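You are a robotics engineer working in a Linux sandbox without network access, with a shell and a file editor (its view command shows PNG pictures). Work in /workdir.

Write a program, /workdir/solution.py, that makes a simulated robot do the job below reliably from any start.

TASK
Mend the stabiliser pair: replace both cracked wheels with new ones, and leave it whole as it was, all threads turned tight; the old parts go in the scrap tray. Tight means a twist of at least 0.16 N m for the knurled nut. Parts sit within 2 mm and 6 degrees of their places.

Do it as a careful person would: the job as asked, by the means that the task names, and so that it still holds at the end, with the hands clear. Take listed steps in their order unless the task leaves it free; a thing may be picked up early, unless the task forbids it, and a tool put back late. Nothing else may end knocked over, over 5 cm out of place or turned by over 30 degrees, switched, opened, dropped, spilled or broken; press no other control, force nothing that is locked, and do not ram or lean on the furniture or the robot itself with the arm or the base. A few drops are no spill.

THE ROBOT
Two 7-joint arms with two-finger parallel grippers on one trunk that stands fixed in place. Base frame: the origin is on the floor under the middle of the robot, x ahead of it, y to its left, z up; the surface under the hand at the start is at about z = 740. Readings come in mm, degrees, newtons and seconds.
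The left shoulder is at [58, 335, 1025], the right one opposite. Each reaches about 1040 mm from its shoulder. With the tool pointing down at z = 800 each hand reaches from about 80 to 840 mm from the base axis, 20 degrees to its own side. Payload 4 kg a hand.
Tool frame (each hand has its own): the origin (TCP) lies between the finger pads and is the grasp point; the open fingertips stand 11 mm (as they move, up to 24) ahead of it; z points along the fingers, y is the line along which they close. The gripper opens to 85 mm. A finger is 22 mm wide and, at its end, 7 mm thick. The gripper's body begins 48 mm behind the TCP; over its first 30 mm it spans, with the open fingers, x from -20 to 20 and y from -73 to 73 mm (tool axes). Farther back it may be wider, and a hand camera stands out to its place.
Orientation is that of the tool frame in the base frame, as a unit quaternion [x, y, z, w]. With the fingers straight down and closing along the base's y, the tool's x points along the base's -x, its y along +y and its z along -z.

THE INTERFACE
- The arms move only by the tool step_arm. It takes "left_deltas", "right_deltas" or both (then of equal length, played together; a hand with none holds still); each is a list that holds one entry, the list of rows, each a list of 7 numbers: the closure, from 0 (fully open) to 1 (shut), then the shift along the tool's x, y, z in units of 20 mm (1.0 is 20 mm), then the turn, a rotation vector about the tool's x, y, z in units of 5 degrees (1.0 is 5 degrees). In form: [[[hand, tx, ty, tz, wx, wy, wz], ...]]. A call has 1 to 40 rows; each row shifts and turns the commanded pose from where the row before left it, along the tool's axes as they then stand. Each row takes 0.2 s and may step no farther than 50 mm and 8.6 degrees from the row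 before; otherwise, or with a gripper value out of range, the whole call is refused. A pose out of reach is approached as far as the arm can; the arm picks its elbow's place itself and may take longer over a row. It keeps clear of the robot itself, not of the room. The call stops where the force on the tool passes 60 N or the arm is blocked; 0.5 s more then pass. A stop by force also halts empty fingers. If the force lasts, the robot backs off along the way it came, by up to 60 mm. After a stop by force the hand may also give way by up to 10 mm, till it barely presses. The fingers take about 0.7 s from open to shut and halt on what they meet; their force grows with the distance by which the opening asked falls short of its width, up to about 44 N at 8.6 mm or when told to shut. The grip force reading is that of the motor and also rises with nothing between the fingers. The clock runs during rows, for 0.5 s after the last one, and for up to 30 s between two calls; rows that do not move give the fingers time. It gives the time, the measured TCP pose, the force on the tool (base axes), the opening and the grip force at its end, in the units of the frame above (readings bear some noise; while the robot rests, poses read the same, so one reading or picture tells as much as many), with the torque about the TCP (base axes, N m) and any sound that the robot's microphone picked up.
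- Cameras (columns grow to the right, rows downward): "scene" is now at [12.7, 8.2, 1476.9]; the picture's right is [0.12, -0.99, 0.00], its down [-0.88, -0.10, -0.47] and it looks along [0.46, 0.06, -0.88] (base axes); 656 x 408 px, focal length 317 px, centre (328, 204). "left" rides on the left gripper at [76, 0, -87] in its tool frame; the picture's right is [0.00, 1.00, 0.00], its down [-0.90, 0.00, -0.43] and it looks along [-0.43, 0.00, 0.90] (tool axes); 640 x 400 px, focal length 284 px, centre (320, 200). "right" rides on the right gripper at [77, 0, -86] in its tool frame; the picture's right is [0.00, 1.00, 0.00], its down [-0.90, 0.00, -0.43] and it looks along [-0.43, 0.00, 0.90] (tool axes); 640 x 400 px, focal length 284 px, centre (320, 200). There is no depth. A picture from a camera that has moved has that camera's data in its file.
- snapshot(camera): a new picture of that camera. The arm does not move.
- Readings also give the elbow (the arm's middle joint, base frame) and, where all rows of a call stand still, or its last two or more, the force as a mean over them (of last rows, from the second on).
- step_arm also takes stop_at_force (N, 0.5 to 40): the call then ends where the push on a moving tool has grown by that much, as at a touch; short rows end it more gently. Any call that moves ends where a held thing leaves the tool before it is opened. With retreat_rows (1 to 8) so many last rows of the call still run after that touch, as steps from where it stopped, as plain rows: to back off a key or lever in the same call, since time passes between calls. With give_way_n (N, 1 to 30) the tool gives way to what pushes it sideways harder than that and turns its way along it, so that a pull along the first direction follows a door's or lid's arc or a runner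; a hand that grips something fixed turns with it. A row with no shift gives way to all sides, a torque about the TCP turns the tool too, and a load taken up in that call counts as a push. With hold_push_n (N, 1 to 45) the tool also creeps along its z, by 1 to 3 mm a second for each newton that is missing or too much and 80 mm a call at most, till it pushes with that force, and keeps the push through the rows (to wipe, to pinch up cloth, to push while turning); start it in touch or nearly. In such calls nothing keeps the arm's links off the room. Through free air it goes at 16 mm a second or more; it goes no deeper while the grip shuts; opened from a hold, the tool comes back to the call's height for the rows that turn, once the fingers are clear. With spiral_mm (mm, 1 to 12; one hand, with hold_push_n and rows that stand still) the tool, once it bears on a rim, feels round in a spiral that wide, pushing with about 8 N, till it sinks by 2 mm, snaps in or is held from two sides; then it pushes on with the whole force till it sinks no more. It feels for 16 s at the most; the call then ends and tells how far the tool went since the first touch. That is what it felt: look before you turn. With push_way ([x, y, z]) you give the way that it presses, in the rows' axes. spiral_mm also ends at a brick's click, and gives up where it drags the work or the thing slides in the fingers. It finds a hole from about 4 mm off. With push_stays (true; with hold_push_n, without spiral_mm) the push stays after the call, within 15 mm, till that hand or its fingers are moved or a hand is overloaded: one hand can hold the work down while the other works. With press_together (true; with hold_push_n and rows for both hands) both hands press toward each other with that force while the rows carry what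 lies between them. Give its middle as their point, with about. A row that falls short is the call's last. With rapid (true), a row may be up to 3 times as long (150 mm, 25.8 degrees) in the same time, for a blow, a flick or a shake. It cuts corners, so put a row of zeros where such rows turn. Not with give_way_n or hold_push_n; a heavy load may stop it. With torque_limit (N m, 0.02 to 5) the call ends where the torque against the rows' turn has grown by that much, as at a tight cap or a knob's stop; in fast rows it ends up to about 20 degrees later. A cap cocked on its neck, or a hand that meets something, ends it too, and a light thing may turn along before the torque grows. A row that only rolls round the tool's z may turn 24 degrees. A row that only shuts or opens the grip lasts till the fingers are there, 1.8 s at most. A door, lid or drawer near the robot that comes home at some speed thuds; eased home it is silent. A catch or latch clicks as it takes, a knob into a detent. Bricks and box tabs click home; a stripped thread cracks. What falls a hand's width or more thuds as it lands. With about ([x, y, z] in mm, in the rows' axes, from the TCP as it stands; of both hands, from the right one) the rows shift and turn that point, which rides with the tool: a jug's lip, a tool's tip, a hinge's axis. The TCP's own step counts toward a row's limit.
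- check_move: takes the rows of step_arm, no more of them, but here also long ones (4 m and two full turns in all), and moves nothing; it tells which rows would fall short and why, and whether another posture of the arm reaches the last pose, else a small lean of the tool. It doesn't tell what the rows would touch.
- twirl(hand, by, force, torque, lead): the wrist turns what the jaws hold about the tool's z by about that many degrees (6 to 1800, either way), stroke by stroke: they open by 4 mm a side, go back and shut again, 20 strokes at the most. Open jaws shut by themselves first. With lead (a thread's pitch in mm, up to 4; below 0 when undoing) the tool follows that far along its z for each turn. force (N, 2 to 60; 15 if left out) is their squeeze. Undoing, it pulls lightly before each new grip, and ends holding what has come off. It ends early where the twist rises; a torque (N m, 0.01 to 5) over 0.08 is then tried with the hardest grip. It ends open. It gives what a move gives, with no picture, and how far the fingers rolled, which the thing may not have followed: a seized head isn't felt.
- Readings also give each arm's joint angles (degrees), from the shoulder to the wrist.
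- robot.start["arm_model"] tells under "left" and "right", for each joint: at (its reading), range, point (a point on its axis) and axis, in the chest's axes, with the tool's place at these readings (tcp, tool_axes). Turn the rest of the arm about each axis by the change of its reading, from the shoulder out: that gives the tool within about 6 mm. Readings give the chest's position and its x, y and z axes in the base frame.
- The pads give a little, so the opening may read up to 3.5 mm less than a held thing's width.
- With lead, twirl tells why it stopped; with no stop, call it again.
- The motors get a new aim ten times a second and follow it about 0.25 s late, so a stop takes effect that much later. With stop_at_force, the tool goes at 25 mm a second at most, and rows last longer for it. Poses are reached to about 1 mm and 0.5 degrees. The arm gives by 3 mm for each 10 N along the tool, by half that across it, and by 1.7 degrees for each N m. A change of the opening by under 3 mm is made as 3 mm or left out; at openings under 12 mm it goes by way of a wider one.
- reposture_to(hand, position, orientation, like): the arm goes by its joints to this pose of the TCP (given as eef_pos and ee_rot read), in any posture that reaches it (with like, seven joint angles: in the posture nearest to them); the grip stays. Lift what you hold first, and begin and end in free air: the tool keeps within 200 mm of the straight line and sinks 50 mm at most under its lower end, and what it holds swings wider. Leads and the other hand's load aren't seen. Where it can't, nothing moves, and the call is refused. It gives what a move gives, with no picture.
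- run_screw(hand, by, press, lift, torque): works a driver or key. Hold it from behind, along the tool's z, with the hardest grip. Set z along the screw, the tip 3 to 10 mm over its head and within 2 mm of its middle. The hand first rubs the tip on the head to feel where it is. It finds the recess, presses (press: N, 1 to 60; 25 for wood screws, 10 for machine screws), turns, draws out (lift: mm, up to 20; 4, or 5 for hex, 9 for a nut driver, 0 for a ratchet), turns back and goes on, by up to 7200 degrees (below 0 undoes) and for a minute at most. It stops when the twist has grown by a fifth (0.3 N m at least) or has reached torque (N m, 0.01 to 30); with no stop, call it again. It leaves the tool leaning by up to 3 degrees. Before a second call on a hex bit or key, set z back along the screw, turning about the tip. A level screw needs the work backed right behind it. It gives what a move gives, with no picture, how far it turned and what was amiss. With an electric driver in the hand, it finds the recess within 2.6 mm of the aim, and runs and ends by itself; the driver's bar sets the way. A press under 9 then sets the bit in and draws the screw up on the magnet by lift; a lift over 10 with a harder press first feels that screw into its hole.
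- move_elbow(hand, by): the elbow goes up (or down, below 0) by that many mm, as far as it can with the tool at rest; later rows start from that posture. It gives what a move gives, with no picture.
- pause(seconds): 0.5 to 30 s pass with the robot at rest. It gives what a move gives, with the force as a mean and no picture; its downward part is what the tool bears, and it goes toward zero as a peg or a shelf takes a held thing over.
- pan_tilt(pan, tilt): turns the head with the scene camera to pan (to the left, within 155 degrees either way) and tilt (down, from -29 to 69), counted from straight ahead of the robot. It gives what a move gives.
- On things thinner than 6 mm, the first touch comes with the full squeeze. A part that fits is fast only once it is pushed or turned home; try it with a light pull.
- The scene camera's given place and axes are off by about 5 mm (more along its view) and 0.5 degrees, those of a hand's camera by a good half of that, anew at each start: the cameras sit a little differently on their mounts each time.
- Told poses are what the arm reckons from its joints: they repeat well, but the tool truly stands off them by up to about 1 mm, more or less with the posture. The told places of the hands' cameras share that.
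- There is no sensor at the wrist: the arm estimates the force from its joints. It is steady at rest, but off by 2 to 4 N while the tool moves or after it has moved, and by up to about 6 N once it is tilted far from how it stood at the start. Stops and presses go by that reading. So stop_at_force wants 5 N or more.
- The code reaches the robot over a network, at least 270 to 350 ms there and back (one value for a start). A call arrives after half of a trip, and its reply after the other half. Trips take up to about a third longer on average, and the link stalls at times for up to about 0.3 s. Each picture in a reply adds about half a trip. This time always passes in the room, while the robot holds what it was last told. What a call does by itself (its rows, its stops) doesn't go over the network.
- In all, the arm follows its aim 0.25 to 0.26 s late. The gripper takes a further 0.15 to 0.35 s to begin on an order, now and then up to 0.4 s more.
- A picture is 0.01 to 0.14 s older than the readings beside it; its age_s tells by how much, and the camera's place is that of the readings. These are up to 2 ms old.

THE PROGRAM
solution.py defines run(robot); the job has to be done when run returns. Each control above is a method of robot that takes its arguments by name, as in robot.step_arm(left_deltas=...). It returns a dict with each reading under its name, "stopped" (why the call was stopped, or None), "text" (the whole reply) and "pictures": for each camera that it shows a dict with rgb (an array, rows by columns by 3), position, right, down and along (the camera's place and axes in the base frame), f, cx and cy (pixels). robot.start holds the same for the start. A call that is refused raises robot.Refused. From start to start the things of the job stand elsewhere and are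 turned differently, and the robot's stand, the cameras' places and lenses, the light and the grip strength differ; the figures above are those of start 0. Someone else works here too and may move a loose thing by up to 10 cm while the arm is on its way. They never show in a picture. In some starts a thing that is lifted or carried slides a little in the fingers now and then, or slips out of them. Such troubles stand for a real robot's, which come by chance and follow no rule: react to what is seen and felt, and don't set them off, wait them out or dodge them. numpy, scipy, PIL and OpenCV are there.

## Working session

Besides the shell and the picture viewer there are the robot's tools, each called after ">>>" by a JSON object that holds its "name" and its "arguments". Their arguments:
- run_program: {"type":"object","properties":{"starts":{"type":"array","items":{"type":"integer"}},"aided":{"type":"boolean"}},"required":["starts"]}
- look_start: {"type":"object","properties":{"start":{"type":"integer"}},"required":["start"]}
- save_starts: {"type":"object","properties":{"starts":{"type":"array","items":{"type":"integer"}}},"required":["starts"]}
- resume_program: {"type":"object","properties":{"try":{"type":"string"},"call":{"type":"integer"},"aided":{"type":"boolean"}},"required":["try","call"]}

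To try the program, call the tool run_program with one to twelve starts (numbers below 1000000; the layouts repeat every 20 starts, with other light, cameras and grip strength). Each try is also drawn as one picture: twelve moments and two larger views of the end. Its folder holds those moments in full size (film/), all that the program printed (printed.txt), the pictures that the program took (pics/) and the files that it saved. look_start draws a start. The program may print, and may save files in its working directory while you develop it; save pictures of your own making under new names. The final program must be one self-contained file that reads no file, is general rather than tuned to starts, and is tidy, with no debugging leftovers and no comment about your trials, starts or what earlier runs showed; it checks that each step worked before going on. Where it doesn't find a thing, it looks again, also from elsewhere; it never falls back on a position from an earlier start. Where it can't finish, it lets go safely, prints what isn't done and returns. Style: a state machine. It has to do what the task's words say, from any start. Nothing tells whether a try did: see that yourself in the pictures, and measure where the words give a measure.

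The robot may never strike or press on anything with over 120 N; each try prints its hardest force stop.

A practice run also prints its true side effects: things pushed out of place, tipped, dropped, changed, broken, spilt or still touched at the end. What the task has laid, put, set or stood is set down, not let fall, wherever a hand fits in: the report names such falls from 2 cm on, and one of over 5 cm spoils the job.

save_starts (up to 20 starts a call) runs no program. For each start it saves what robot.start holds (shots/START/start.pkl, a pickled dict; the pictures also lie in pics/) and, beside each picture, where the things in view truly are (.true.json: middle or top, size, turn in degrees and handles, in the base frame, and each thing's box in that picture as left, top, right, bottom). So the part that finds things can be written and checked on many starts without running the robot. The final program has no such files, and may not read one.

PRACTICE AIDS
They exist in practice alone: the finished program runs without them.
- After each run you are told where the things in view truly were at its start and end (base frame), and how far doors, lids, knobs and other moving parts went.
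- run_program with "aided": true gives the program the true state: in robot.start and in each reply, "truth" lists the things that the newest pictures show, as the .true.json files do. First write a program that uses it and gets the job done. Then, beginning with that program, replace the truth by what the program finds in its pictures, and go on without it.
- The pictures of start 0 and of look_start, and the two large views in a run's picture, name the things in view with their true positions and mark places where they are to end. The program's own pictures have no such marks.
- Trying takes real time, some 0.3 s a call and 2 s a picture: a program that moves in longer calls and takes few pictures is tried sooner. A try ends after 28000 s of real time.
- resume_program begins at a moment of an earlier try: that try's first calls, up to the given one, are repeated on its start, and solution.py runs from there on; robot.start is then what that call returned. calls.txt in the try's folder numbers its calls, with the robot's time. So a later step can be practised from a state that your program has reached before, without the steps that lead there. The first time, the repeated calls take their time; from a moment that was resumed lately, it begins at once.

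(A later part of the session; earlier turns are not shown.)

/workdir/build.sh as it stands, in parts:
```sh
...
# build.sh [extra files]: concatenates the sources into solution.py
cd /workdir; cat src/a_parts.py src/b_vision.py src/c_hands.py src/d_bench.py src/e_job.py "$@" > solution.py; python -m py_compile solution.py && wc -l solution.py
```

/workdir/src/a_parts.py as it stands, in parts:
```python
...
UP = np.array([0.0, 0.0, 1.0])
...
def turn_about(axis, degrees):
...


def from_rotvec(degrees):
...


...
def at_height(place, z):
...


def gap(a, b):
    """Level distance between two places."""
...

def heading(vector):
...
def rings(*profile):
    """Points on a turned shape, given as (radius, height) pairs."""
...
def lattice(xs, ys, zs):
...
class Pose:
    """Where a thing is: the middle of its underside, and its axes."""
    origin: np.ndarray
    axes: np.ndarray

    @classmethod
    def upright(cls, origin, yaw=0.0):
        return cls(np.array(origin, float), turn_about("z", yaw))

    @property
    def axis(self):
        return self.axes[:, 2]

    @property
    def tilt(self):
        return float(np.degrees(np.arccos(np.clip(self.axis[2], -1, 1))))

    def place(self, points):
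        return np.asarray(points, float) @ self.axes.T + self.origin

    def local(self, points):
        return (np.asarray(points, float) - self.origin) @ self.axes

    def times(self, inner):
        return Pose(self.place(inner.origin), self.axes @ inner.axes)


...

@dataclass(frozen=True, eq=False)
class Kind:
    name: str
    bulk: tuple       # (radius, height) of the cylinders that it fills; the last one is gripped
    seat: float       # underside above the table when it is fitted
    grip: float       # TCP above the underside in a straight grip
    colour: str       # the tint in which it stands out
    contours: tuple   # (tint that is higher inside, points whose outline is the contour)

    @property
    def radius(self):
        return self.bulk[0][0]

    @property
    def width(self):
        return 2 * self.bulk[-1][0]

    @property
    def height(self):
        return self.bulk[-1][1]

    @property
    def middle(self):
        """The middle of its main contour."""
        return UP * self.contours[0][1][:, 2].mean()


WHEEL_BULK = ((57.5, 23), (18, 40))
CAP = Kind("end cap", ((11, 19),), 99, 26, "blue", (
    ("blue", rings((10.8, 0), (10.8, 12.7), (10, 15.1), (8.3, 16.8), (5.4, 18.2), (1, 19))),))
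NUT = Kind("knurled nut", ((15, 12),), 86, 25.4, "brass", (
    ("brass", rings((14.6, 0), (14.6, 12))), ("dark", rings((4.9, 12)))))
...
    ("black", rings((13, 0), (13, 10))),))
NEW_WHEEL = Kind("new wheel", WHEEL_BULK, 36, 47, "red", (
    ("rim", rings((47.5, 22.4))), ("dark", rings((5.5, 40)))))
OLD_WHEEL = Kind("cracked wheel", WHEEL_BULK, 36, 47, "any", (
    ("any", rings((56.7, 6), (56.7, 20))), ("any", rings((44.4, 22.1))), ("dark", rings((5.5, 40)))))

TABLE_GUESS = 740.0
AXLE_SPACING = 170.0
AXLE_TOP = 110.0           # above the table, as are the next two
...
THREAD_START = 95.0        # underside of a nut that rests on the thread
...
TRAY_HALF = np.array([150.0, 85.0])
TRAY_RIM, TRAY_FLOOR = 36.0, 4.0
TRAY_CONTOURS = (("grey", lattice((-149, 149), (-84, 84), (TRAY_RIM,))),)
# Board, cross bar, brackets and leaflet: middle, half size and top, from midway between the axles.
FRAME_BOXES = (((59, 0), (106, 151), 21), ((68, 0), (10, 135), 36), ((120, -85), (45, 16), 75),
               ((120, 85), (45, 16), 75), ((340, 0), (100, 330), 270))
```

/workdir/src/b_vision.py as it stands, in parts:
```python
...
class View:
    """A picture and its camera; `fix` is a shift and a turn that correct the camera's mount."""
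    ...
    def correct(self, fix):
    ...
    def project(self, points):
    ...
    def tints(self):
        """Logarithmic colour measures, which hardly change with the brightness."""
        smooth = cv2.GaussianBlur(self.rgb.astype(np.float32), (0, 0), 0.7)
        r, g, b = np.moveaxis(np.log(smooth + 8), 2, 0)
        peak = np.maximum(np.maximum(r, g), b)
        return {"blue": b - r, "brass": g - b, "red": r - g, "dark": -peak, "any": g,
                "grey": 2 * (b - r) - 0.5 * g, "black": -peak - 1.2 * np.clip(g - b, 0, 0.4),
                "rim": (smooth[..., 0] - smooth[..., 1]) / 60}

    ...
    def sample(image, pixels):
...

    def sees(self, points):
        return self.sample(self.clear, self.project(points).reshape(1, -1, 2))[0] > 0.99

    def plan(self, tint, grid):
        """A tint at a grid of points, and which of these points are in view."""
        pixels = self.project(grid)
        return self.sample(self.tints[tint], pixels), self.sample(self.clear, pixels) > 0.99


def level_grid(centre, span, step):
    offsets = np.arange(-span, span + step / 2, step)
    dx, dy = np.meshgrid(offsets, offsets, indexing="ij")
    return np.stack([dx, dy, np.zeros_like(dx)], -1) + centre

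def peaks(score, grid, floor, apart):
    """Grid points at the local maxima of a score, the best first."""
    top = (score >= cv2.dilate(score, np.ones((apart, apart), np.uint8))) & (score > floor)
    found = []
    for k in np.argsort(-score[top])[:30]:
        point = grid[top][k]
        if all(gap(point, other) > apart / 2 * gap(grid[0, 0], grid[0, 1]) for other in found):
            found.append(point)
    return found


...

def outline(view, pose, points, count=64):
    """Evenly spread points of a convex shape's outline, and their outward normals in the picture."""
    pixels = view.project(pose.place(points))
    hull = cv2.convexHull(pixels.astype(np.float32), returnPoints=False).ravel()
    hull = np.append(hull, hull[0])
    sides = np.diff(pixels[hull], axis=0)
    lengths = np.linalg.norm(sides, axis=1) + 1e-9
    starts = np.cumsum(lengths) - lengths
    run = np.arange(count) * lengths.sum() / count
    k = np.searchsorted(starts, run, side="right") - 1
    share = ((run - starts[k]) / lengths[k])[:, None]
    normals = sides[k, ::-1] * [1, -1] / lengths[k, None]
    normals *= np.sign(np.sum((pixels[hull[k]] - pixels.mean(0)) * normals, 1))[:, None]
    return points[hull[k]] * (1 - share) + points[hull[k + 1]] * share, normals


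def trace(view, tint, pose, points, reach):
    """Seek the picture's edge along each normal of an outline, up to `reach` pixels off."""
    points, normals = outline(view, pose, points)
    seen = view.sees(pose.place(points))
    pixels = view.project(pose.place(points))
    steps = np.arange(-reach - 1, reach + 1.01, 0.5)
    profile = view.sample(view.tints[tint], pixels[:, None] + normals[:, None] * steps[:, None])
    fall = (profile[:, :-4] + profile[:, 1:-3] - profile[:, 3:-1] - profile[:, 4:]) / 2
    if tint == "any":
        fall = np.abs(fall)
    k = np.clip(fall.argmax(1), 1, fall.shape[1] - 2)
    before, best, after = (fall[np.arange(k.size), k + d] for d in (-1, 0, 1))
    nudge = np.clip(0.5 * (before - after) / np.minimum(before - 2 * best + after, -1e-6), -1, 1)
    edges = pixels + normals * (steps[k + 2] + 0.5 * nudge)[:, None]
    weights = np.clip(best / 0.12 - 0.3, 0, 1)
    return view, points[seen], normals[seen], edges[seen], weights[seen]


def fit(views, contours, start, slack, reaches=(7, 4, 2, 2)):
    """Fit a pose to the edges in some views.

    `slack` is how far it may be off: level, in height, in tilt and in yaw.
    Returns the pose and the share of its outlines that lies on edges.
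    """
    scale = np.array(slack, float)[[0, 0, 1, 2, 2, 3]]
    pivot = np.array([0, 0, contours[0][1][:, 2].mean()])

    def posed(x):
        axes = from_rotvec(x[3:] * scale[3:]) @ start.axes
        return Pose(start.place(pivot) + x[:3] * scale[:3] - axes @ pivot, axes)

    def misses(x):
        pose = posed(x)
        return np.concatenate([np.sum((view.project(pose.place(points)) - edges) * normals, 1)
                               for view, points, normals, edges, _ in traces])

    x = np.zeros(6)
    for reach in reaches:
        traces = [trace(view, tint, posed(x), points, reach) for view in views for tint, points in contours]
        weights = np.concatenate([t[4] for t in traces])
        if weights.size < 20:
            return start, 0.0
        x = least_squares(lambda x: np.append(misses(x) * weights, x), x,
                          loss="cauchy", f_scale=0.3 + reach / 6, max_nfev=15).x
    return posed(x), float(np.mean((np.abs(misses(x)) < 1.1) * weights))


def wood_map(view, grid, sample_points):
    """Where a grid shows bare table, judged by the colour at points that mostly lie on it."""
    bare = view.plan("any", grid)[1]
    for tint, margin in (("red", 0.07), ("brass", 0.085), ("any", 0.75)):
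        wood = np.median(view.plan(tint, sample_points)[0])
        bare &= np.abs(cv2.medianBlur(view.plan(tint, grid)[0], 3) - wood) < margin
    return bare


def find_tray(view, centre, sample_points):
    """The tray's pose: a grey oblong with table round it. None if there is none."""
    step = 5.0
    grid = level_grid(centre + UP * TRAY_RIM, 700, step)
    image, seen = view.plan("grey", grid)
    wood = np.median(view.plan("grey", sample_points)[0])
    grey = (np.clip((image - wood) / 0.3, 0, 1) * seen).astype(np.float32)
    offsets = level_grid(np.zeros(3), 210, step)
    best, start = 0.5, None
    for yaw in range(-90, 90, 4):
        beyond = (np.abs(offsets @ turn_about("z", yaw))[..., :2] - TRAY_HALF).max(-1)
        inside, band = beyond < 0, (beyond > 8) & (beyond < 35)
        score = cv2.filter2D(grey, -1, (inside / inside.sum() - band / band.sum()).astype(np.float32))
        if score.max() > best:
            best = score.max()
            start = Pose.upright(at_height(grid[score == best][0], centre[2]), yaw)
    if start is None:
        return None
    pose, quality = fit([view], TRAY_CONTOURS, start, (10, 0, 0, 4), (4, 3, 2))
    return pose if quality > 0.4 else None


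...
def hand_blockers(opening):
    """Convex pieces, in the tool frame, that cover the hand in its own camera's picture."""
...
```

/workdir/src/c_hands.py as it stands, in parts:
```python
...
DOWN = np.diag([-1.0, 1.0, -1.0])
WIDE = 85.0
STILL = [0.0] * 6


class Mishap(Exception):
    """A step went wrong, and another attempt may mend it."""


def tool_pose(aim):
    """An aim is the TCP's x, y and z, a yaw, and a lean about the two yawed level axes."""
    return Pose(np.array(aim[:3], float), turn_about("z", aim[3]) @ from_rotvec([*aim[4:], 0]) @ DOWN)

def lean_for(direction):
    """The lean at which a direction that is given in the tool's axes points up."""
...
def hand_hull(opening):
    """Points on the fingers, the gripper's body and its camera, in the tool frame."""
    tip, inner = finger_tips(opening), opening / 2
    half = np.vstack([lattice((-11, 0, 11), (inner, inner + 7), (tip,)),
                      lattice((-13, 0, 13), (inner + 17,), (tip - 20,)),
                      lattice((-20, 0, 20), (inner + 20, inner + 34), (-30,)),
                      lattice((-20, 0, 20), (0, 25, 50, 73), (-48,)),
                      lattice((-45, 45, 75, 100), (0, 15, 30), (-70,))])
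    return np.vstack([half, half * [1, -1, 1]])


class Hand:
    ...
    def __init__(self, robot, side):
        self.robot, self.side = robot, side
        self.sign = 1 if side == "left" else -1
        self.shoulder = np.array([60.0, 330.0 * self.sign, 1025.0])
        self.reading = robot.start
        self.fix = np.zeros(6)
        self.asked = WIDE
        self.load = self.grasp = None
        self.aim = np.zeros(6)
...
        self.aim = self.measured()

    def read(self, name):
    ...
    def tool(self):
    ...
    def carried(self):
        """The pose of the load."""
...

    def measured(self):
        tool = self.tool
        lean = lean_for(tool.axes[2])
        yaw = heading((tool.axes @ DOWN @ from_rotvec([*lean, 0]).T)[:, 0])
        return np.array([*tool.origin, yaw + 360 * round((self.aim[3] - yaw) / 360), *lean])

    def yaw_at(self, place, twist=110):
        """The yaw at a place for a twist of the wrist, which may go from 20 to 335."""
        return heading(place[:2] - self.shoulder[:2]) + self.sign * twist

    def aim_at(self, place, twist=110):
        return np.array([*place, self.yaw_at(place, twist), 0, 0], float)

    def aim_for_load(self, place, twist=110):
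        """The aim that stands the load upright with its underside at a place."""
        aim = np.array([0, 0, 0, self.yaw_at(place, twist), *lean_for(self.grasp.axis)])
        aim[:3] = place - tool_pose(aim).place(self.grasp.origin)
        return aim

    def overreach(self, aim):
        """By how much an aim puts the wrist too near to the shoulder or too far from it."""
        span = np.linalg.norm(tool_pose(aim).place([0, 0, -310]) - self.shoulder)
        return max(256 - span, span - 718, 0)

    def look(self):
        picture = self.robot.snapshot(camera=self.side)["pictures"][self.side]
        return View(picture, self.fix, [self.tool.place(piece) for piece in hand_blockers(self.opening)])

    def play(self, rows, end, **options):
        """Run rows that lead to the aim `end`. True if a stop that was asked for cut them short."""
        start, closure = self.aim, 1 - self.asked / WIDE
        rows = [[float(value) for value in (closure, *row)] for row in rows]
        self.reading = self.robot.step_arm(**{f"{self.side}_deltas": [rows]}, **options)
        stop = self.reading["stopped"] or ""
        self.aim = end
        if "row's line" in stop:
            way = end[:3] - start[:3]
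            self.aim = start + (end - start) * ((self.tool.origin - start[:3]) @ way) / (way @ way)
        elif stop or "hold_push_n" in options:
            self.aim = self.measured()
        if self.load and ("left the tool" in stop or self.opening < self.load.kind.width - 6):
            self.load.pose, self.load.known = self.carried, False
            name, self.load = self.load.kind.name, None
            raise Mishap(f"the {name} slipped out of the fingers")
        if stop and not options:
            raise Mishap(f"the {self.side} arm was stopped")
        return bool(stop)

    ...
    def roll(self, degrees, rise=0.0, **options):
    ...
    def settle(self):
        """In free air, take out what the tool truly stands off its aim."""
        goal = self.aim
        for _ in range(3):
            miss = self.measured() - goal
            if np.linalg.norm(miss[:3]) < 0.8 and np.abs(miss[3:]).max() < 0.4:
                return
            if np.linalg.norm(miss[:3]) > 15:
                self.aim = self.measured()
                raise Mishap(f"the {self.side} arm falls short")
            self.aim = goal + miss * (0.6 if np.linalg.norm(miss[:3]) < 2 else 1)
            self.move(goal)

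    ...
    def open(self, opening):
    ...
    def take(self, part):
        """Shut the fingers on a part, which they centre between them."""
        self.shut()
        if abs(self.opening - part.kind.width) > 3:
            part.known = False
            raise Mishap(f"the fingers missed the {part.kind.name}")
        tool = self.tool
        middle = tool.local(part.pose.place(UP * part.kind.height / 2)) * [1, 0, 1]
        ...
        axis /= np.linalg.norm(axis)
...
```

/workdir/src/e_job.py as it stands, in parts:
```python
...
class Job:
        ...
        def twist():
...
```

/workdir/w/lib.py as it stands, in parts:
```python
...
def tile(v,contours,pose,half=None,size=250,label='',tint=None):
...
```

```bash
cd /workdir; grep -m1 "out of reach" runs/011_start6/log.txt | cut -c110-400; python - <<'E'
a=open('src/a_parts.py').read()
a=a.replace('''    @property
    def axis(self):''','''    @classmethod
    def along(cls, origin, axis):
        """A pose whose z is a given direction and whose y is level."""
        tilt = np.degrees(np.arccos(np.clip(axis[2], -1, 1)))
        return cls(np.array(origin, float), turn_about("z", heading(axis)) @ turn_about("y", tilt))

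    @property
    def axis(self):''')
i=a.index('@dataclass(frozen=True, eq=False)'); j=a.index('TABLE_GUESS')
a=a[:i]+'''@dataclass(frozen=True, eq=False)
class Contour:
    """A convex shape whose outline shows as an edge."""
    tint: str         # a colour measure that is higher inside it
    points: np.ndarray
    face: int = 0     # 1 if it shows only from above, -1 if only from below


@dataclass(frozen=True, eq=False)
class Kind:
    name: str
    bulk: tuple       # (radius, height) of the cylinders that it fills; the last one is gripped
    seat: float       # underside above the table when it is fitted
    grip: float       # TCP above the underside in a straight grip
    colour: str       # the tint in which it stands out
    tilts: tuple      # at about which it may come to rest
    contours: tuple

    @property
    def radius(self):
        return self.bulk[0][0]

    @property
    def width(self):
        return 2 * self.bulk[-1][0]

    @property
    def height(self):
        return self.bulk[-1][1]

    @property
    def middle(self):
        """The middle of its main contour."""
        return UP * self.contours[0].points[:, 2].mean()

    @property
    def hull(self):
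        return rings(*[(radius, z) for radius, top in self.bulk for z in (0, top)])


WHEEL_BULK = ((57.5, 23), (18, 40))
CAP_SHAPE = rings((10.8, 0), (10.8, 12.7), (10, 15.1), (8.3, 16.8), (5.4, 18.2), (1, 19))
CAP = Kind("end cap", ((11, 19),), 99, 26, "blue", (0, 90, 180), (
    Contour("navy", CAP_SHAPE), Contour("any", rings((5, 0)), -1)))
NUT = Kind("knurled nut", ((15, 12),), 86, 25.4, "brass", (0, 25, 90), (
    Contour("brass", rings((14.6, 0), (14.6, 12))), Contour("dark", rings((4.9, 12)), 1)))
COLLAR = Kind("axle collar", ((13, 10),), 76, 25.2, "grey", (0, 25, 90), (
    Contour("dark", rings((13, 0), (13, 10))),))
NEW_WHEEL = Kind("new wheel", WHEEL_BULK, 36, 47, "red", (0, 20), (
    Contour("rim", rings((47.5, 22.4))), Contour("dark", rings((5.5, 40)), 1)))
OLD_WHEEL = Kind("cracked wheel", WHEEL_BULK, 36, 47, "any", (0, 20), (
    Contour("any", rings((56.7, 6), (56.7, 20))), Contour("any", rings((44.4, 22.1))),
    Contour("dark", rings((5.5, 40)), 1)))

'''+a[j:]
a=a.replace('(("grey", lattice((-149, 149), (-84, 84), (TRAY_RIM,))),)','(Contour("grey", lattice((-149, 149), (-84, 84), (TRAY_RIM,))),)')
open('src/a_parts.py','w').write(a)

b=open('src/b_vision.py').read()
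b=b.replace('''"black": -peak - 1.2 * np.clip(g - b, 0, 0.4),
                "rim"''','''"navy": 0.4 * b - r, "rim"''')
i=b.index('def peaks('); j=b.index('def outline(')
b=b[:i]+'''def patch_score(view, kind, grid):
    """How far a patch of the part's size and colour stands out at each point of a grid."""
    image, seen = view.plan(kind.colour, grid)

    def mean(size, least):
        disc = cv2.getStructuringElement(cv2.MORPH_ELLIPSE, (size, size)).astype(np.float32)
        disc /= disc.sum()
        share = cv2.filter2D(seen.astype(np.float32), -1, disc)
        total = cv2.filter2D(image * seen, -1, disc)
        return np.where(share > least, total / np.maximum(share, least), np.nan)

    outside = mean(5, 0.5)
    around = np.array([np.roll(outside, (round(11 * np.cos(a)), round(11 * np.sin(a))), (0, 1))
                       for a in np.radians(np.arange(0, 360, 45))])
    enough = np.isfinite(around).sum(0) >= 5
    rival = np.sort(np.nan_to_num(around, nan=-99), 0)[-3]
    return np.nan_to_num(np.where(enough, mean(11, 0.7) - rival, 0))


def ring_score(view, kind, grid):
    """How far each point of a grid is ringed by edges out to the part's radius."""
    image, seen = view.plan(kind.colour, grid)
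    seen = cv2.erode(seen.astype(np.uint8), np.ones((5, 5), np.uint8))
    slope = cv2.Sobel(image, cv2.CV_32F, 0, 1) + 1j * cv2.Sobel(image, cv2.CV_32F, 1, 0)
    way = seen * slope ** 2 / (np.abs(slope) ** 2 + 0.1)
    offset = level_grid(np.zeros(3), 62, 2.0) @ np.array([1, 1j, 0])
    band = (np.abs(offset) > 0.68 * kind.radius) & (np.abs(offset) < 1.05 * kind.radius)
    ring = band * np.exp(2j * np.angle(offset)) / band.sum()
    return sum(cv2.filter2D(part(way).astype(np.float32), -1, part(ring).astype(np.float32))
               for part in (np.real, np.imag))


def spots(views, kind, centre, span, rises=(0,)):
    """Places on some levels over `centre` where all views suggest a part's middle, the best first."""
    if kind is OLD_WHEEL:
        scorer, step, floor = ring_score, 2.0, 0.12
    else:
        scorer, step = patch_score, kind.contours[0].points[:, 0].max() / 6
        floor = 0.4 if kind is NEW_WHEEL else 0.18
    peaks, places = [], []
    for rise in rises:
        grid = level_grid(centre + UP * rise, span + kind.radius, step)
        score = np.min([scorer(view, kind, grid) for view in views], 0).astype(np.float32)
        top = (score >= cv2.dilate(score, np.ones((11, 11), np.uint8))) & (score > floor)
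        peaks += zip(score[top], grid[top])
    for _, place in sorted(peaks, key=lambda peak: -peak[0])[:300]:
        if all(gap(place, other) > kind.radius for other in places):
            places.append(place)
    return places


'''+b[j:]
b=b.replace('''def trace(view, tint, pose, points, reach):
    """Seek the picture's edge along each normal of an outline, up to `reach` pixels off."""
    points, normals = outline(view, pose, points)''','''def trace(view, contour, pose, reach):
    """Seek the picture's edge along each normal of an outline, up to `reach` pixels off."""
    points, normals = outline(view, pose, contour.points)''').replace("view.tints[tint], pixels[:, None] + normals","view.tints[contour.tint], pixels[:, None] + normals").replace('    if tint == "any":','    if contour.tint == "any":')
b=b.replace("pivot = np.array([0, 0, contours[0][1][:, 2].mean()])","pivot = UP * contours[0].points[:, 2].mean()")
b=b.replace('''        traces = [trace(view, tint, posed(x), points, reach) for view in views for tint, points in contours]
''','''        pose = posed(x)
        traces = [trace(view, contour, pose, reach) for view in views for contour in contours
                  if not contour.face or contour.face * view.facing(pose) > 0.45]
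''')
b=b.replace('''    return posed(x), float(np.mean((np.abs(misses(x)) < 1.1) * weights))
''','''    pose = posed(x)
    near = max(1.1, 0.6 * views[0].focal / np.linalg.norm(views[0].place - pose.origin))
    return pose, float(np.mean((np.abs(misses(x)) < near) * weights))


def resting_pose(views, kind, middle):
    """The pose that fits best of those in which a part may rest with its middle near a place."""
    fits = []
    for tilt in kind.tilts:
        for bearing in range(0, 360, 45) if tilt % 180 else (0,):
            axes = turn_about("z", bearing) @ turn_about("y", tilt)
            pose, quality = fit(views, kind.contours, Pose(middle - axes @ kind.middle, axes),
                                (4, 5, 10, 0), (8, 4, 2, 2))
            fits.append((pose, quality + 0.05 * (pose.tilt < 6)))
    pose, quality = max(fits, key=lambda each: each[1])
    return Pose.along(pose.origin, pose.axis), quality
''')
b=b.replace('''    def sees(self, points):''','''    def facing(self, pose):
        """The cosine of the angle between a thing's axis and the way to the camera."""
        way = self.place - pose.origin
        return pose.axis @ way / np.linalg.norm(way)

    def sees(self, points):''')
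b=b.replace('''        wood = np.median(view.plan(tint, sample_points)[0])
        bare &=''','''        wood = view.usual(tint, sample_points)
        bare &=''').replace('''    wood = np.median(view.plan("grey", sample_points)[0])''','''    wood = view.usual("grey", sample_points)''')
b=b.replace('''        return self.sample(self.tints[tint], pixels), self.sample(self.clear, pixels) > 0.99
''','''        return self.sample(self.tints[tint], pixels), self.sample(self.clear, pixels) > 0.99

    def usual(self, tint, grid):
        values, seen = self.plan(tint, grid)
        return np.median(values[seen]) if seen.any() else 0.0
''')
open('src/b_vision.py','w').write(b)

c=open('src/c_hands.py').read()
c=c.replace('''                      lattice((-45, 45, 75, 100), (0, 15, 30), (-70,))])
    return''','''                      lattice((75, 100), (0, 15, 30), (-70,))])
    wrist = rings(*[(45, z) for z in range(-310, -60, 40)])[::5]
    return''').replace("np.vstack([half, half * [1, -1, 1]])","np.vstack([half, half * [1, -1, 1], wrist])").replace("the gripper's body and its camera, in","the gripper's body, its camera and the wrist, in")
c=c.replace('''        self.aim = np.zeros(6)
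        self.aim[3] = self.yaw_at(self.tool.origin, 177 - self.read("joint angles")[6])
''','')
i=c.index('    def measured('); j=c.index('    def overreach(')
c=c[:i]+'''    def yaw_at(self, place, twist=110):
        """The yaw at a place for a twist of the wrist, which may go from 20 to 340."""
        return heading(place[:2] - self.shoulder[:2]) + self.sign * twist

    def aim_at(self, place, twist=110):
        return np.array([*place, self.yaw_at(place, twist), 0, 0], float)

    def aim_of(self, tool, twist=180):
        """The aim for a pose of the tool, with the wrist within half a turn of a twist."""
        lean = lean_for(tool.axes[2])
        yaw = heading((tool.axes @ DOWN @ from_rotvec([*lean, 0]).T)[:, 0])
        yaw += 360 * round((self.yaw_at(tool.origin, twist) - yaw) / 360)
        return np.array([*tool.origin, yaw, *lean])

    def measured(self):
        return self.aim_of(self.tool, 177 - self.read("joint angles")[6])

    def aim_for_load(self, place, twist=110):
        """The aim that rests the load on a place, as upright as the hand can lean."""
        lean = lean_for(self.grasp.axis)
        aim = np.array([0, 0, 0, self.yaw_at(place, twist), *np.clip(lean, -MOST_LEAN, MOST_LEAN)])
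        load, kind = tool_pose(aim).times(self.grasp), self.load.kind
        aim[:3] = place - at_height(load.place(kind.middle), load.place(kind.hull)[:, 2].min())
        return aim

'''+c[j:]
c=c.replace("WIDE = 85.0\n","WIDE = 85.0\nMOST_LEAN = 60.0\n")
c=c.replace('''    def look(self):
        picture = self.robot.snapshot(camera=self.side)["pictures"][self.side]
        return View(picture, self.fix, [self.tool.place(piece) for piece in hand_blockers(self.opening)])
''','''    def look(self):
        blockers = [self.tool.place(piece) for piece in hand_blockers(self.opening)]
        if self.load:
            blockers.append(self.carried.place(self.load.kind.hull))
        return View(self.robot.snapshot(camera=self.side)["pictures"][self.side], self.fix, blockers)
''')
c=c.replace('''        elif stop or "hold_push_n" in options:
''','''        elif stop or "hold_push_n" in options or "out of reach" in self.reading["text"]:
''')
c=c.replace("self.load.pose, self.load.known = self.carried, False","self.load.pose, self.load.sure = self.carried, False").replace("part.known = False","part.sure = False")
c=c.replace('''        if stop and not options:
            raise Mishap(f"the {self.side} arm was stopped")
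''','''        if not options and (stop or np.abs(self.aim - end).max() > 8):
            raise Mishap(f"the {self.side} arm did not get where it was sent")
''')
c=c.replace('''            if np.linalg.norm(miss[:3]) > 15:
                self.aim = self.measured()
                raise Mishap(f"the {self.side} arm falls short")
''','')
c=c.replace('''    """A step went wrong, and another attempt may mend it."""
''','''    """A step went wrong, and another attempt may mend it."""


class Failure(Exception):
    """The job cannot be finished."""
''')
open('src/c_hands.py','w').write(c)
E
cat > src/d_bench.py <<'E'


# ---------------------------------------------------------------- what is where

@dataclass(eq=False)
class Axle:
    name: str
    place: np.ndarray
    reckoned: dict            # its place as each arm reckons it
    cap_touch: dict           # the height of each TCP when shut fingers touch its fitted cap


@dataclass(eq=False)
class Part:
    kind: Kind
    axle: Axle
    pose: Pose
    mounted: bool             # on its axle, fast or not
    sure: bool                # False while it may be elsewhere than at its pose

    def __str__(self):
        return f"{self.kind.name} of the {self.axle.name} axle"


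def outside_box(points, middle, half):
    return (np.abs(points[..., :2] - middle) - half).max(-1)


class Bench:
    """The table and the things on it, as they were last seen."""

    def __init__(self, right, left):
        self.table = TABLE_GUESS
        self.axles = [Axle(name, place, {}, {}) for name, place in (("right", right), ("left", left))]
        self.parts = [Part(kind, axle, self.seat(axle, kind), True, True)
                      for axle in self.axles for kind in (CAP, NUT, COLLAR, OLD_WHEEL)]
        self.parts += [Part(NEW_WHEEL, axle, None, False, False) for axle in self.axles]
        self.tray = None

    @property
    def frame(self):
        right, left = (axle.place for axle in self.axles)
        return Pose.upright(at_height((right + left) / 2, self.table), heading(left - right) - 90)

    @property
    def bare_points(self):
        """Points of which most lie on the bare table."""
        return self.frame.place(lattice(range(-170, -70, 10), range(-450, 451, 10), (0,)))[None]

    def part(self, kind, axle):
        return next(part for part in self.parts if part.kind is kind and part.axle is axle)

    def others(self, part):
        return [other for other in self.parts if other is not part and other.pose]

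    def seat(self, axle, kind, side=None):
        return Pose.upright(at_height(axle.reckoned.get(side, axle.place), self.table + kind.seat))

    def perch(self, part, side):
        """Where a part rests on its axle when it is neither screwed down nor pushed home."""
        pose = self.seat(part.axle, part.kind, side)
        pose.origin[2] = self.table + {NUT: THREAD_START, CAP: CAP.seat + 1}.get(part.kind, part.kind.seat)
        return pose

    def solids(self, points, without):
        """For each thing: how far the points lie beside it, and the height of its top."""
        for part in self.others(without):
            away = np.linalg.norm(points[:, :2] - part.pose.origin[:2], axis=1)
            for radius, top in part.kind.bulk:
                yield away - radius, part.pose.origin[2] + top
        for axle in self.axles:
            yield np.linalg.norm(points[:, :2] - axle.place[:2], axis=1) - 5, self.table + AXLE_TOP
        local = self.frame.local(points)
        for middle, half, top in FRAME_BOXES:
            yield outside_box(local, middle, half), self.table + top
        beside = outside_box(self.tray.local(points), 0, TRAY_HALF - 2)
        yield beside, self.table + TRAY_FLOOR
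        yield np.abs(beside) - 2, self.table + TRAY_RIM

    def crowding(self, points, without):
        """A measure of how near some points come to the things."""
        return sum(max(10 - np.maximum(beside, points[:, 2] - top).min(), 0) ** 2
                   for beside, top in self.solids(points, without))

    def explains(self, middle, sought):
        """Whether what is seen at a place is another part of about that size."""
        return any(abs(part.kind.radius - sought.kind.radius) < 10
                   and np.linalg.norm(part.pose.place(part.kind.middle) - middle) < 0.9 * part.kind.radius + 4
                   for part in self.others(sought))

    def in_tray(self, part):
        room = TRAY_HALF - part.kind.radius + 8
        return outside_box(self.tray.local(part.pose.origin), 0, room) < 0 and part.pose.tilt < 6

    def free_spots(self, part):
        """Places on the table that are clear of the known things, the nearest to the part's axle first."""
        places = self.frame.place(lattice((-135, -122, -60, 0, 60), range(-480, 481, 10), (0,)))
        clear = np.min([beside for beside, _ in self.solids(places, part)], 0) > room_for(part.kind) + 10
        return sorted(places[clear], key=lambda place: gap(place, part.axle.place))

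    def is_bare(self, view, place, radius):
        offsets = level_grid(np.zeros(3), radius, 3.0)
        bare = wood_map(view, offsets + place, self.bare_points)
        seen = view.plan("any", offsets + place)[1] & (np.linalg.norm(offsets, axis=-1) < radius)
        return seen.mean() > 0.3 and bare[seen].mean() > 0.9

    def identify(self, part, views, around):
        """The pose of a part that some views show near a place. None if they show none."""
        kind, found = part.kind, []
        places = spots(views, kind, at_height(around, self.table) + kind.middle, 150, range(0, 104, 8))
        for place in [place for place in places if not self.explains(place, part)][:5]:
            pose, quality = resting_pose(views, kind, place)
            sunk = pose.place(kind.hull)[:, 2].min() < self.table - 8
            if quality > least_quality(kind) and not sunk and not self.explains(pose.place(kind.middle), part):
                found.append((quality, pose))
                if quality > 0.85:
                    break
        if not found:
            return None
        pose = max(found, key=lambda each: each[0])[1]
        if pose.tilt < 6:
            level = self.table if abs(pose.origin[2] - self.table) < 3 else pose.origin[2]
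            start = Pose.upright(at_height(pose.origin, level))
            pose = fit(views, kind.contours, start, (3, 0, 0, 0), (3, 2))[0]
        return pose


def room_for(kind):
    """The radius that a part and the fingers round it take up."""
    return max(kind.radius + 4, kind.width / 2 + 18)


def least_quality(kind):
    return 0.42 if kind is OLD_WHEEL else 0.58


def find_axles(view):
    """The places of the two axles, right one first, from their blue caps. None if not in view."""
    caps = spots([view], CAP, np.array([480, 0, TABLE_GUESS + CAP.seat]) + CAP.middle, 330)[:30]
    pairs = [(a, b) for a in caps for b in caps
             if b[1] - a[1] > 0.8 * AXLE_SPACING and abs(gap(a, b) - AXLE_SPACING) < 12]
    for pair in pairs:
        wheels = [Pose.upright(at_height(cap, TABLE_GUESS + OLD_WHEEL.seat)) for cap in pair]
        if all(fit([view], OLD_WHEEL.contours[:2], wheel, (2, 0, 0, 0), (2, 2))[1] > 0.3 for wheel in wheels):
            return pair
    return None


def fit_mount(sightings, caps, slack, mount_slack):
    """Fit a camera's mount, and the places of the caps, to the pixels at which they were seen.

    A sighting is a view, the number of a cap and a pixel. `slack` is how far a cap may be off, level
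    and in height. Returns the mount's correction, the places, and the worst miss in pixels.
    """
    scale = np.concatenate([np.repeat(mount_slack, 3), np.tile(np.array(slack)[[0, 0, 1]], len(caps))])

    def unpack(x):
        return (x * scale)[:6], caps + (x * scale)[6:].reshape(-1, 3)

    def misses(x):
        fix, places = unpack(x)
        for view, _, _ in sightings:
            view.correct(fix)
        return np.concatenate([view.project(places[k]) - pixel for view, k, pixel in sightings])

    x = least_squares(lambda x: np.append(misses(x) / 0.3, x), np.zeros(scale.size), loss="soft_l1").x
    return (*unpack(x), np.abs(misses(x)).max())
E
```

```text
5.5  ['right hand out of reach, approached as far as the arm can: row 7 (row 7: joint 6, 7 at its end (1 is at the shoulder); short by 1.0 mm and 6.0 degrees)']
```

```bash
cd /workdir && wc -l src/*.py && cat build.sh && cat src/a_parts.py
```

```text
  159 src/a_parts.py
  248 src/b_vision.py
  200 src/c_hands.py
  167 src/d_bench.py
  463 src/e_job.py
   75 src/z_dev.py
 1312 total
#!/bin/bash
# build.sh [extra files]: concatenates the sources into solution.py
cd /workdir; cat src/a_parts.py src/b_vision.py src/c_hands.py src/d_bench.py src/e_job.py "$@" > solution.py; python -m py_compile solution.py && wc -l solution.py
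"""Mend the stabiliser pair: swap both cracked wheels for new ones.

Each axle is stripped (cap, nut, collar, wheel) and the pair is built up again in the
leaflet's order. Things are found with the cameras, and each step is checked by sight
or by touch. Lengths are in mm, angles in degrees, forces in N and twists in N m.
"""
from collections import Counter
from dataclasses import dataclass
from enum import Enum, auto
from functools import cached_property

import cv2
import numpy as np
from scipy.optimize import least_squares
from scipy.spatial.transform import Rotation

UP = np.array([0.0, 0.0, 1.0])


# ---------------------------------------------------------------- geometry

def turn_about(axis, degrees):
    return Rotation.from_euler(axis, degrees, degrees=True).as_matrix()


def from_rotvec(degrees):
    return Rotation.from_rotvec(degrees, degrees=True).as_matrix()


def to_rotvec(matrix):
    return Rotation.from_matrix(matrix).as_rotvec(degrees=True)


def at_height(place, z):
    return np.array([place[0], place[1], z], float)


def gap(a, b):
    """Level distance between two places."""
    return float(np.hypot(a[0] - b[0], a[1] - b[1]))


def heading(vector):
    return float(np.degrees(np.arctan2(vector[1], vector[0])))


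def rings(*profile):
    """Points on a turned shape, given as (radius, height) pairs."""
    a = np.radians(np.arange(0, 360, 6))
    return np.vstack([np.column_stack([r * np.cos(a), r * np.sin(a), np.full(a.size, float(z))])
                      for r, z in profile])


def lattice(xs, ys, zs):
    return np.array([[x, y, z] for x in xs for y in ys for z in zs], float)


@dataclass
class Pose:
    """Where a thing is: the middle of its underside, and its axes."""
    origin: np.ndarray
    axes: np.ndarray

    @classmethod
    def upright(cls, origin, yaw=0.0):
        return cls(np.array(origin, float), turn_about("z", yaw))

    @classmethod
    def along(cls, origin, axis):
        """A pose whose z is a given direction and whose y is level."""
        tilt = np.degrees(np.arccos(np.clip(axis[2], -1, 1)))
        return cls(np.array(origin, float), turn_about("z", heading(axis)) @ turn_about("y", tilt))

    @property
    def axis(self):
        return self.axes[:, 2]

    @property
    def tilt(self):
        return float(np.degrees(np.arccos(np.clip(self.axis[2], -1, 1))))

    def place(self, points):
        return np.asarray(points, float) @ self.axes.T + self.origin

    def local(self, points):
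        return (np.asarray(points, float) - self.origin) @ self.axes

    def times(self, inner):
        return Pose(self.place(inner.origin), self.axes @ inner.axes)


# ---------------------------------------------------------------- the product

@dataclass(frozen=True, eq=False)
class Contour:
    """A convex shape whose outline shows as an edge."""
    tint: str         # a colour measure that is higher inside it
    points: np.ndarray
    face: int = 0     # 1 if it shows only from above, -1 if only from below


@dataclass(frozen=True, eq=False)
class Kind:
    name: str
    bulk: tuple       # (radius, height) of the cylinders that it fills; the last one is gripped
    seat: float       # underside above the table when it is fitted
    grip: float       # TCP above the underside in a straight grip
    colour: str       # the tint in which it stands out
    tilts: tuple      # at about which it may come to rest
    contours: tuple

    @property
    def radius(self):
        return self.bulk[0][0]

    @property
    def width(self):
        return 2 * self.bulk[-1][0]

    @property
    def height(self):
        return self.bulk[-1][1]

    @property
    def middle(self):
        """The middle of its main contour."""
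        return UP * self.contours[0].points[:, 2].mean()

    @property
    def hull(self):
        return rings(*[(radius, z) for radius, top in self.bulk for z in (0, top)])


WHEEL_BULK = ((57.5, 23), (18, 40))
CAP_SHAPE = rings((10.8, 0), (10.8, 12.7), (10, 15.1), (8.3, 16.8), (5.4, 18.2), (1, 19))
CAP = Kind("end cap", ((11, 19),), 99, 26, "blue", (0, 90, 180), (
    Contour("navy", CAP_SHAPE), Contour("any", rings((5, 0)), -1)))
NUT = Kind("knurled nut", ((15, 12),), 86, 25.4, "brass", (0, 25, 90), (
    Contour("brass", rings((14.6, 0), (14.6, 12))), Contour("dark", rings((4.9, 12)), 1)))
COLLAR = Kind("axle collar", ((13, 10),), 76, 25.2, "grey", (0, 25, 90), (
    Contour("dark", rings((13, 0), (13, 10))),))
NEW_WHEEL = Kind("new wheel", WHEEL_BULK, 36, 47, "red", (0, 20), (
    Contour("rim", rings((47.5, 22.4))), Contour("dark", rings((5.5, 40)), 1)))
OLD_WHEEL = Kind("cracked wheel", WHEEL_BULK, 36, 47, "any", (0, 20), (
    Contour("any", rings((56.7, 6), (56.7, 20))), Contour("any", rings((44.4, 22.1))),
    Contour("dark", rings((5.5, 40)), 1)))

TABLE_GUESS = 740.0
AXLE_SPACING = 170.0
AXLE_TOP = 110.0           # above the table, as are the next two
STACK_TOP = CAP.seat + CAP.height
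THREAD_START = 95.0        # underside of a nut that rests on the thread
PITCH = 1.5
TRAY_HALF = np.array([150.0, 85.0])
TRAY_RIM, TRAY_FLOOR = 36.0, 4.0
TRAY_CONTOURS = (Contour("grey", lattice((-149, 149), (-84, 84), (TRAY_RIM,))),)
# Board, cross bar, brackets and leaflet: middle, half size and top, from midway between the axles.
FRAME_BOXES = (((59, 0), (106, 151), 21), ((68, 0), (10, 135), 36), ((120, -85), (45, 16), 75),
               ((120, 85), (45, 16), 75), ((340, 0), (100, 330), 270))
```

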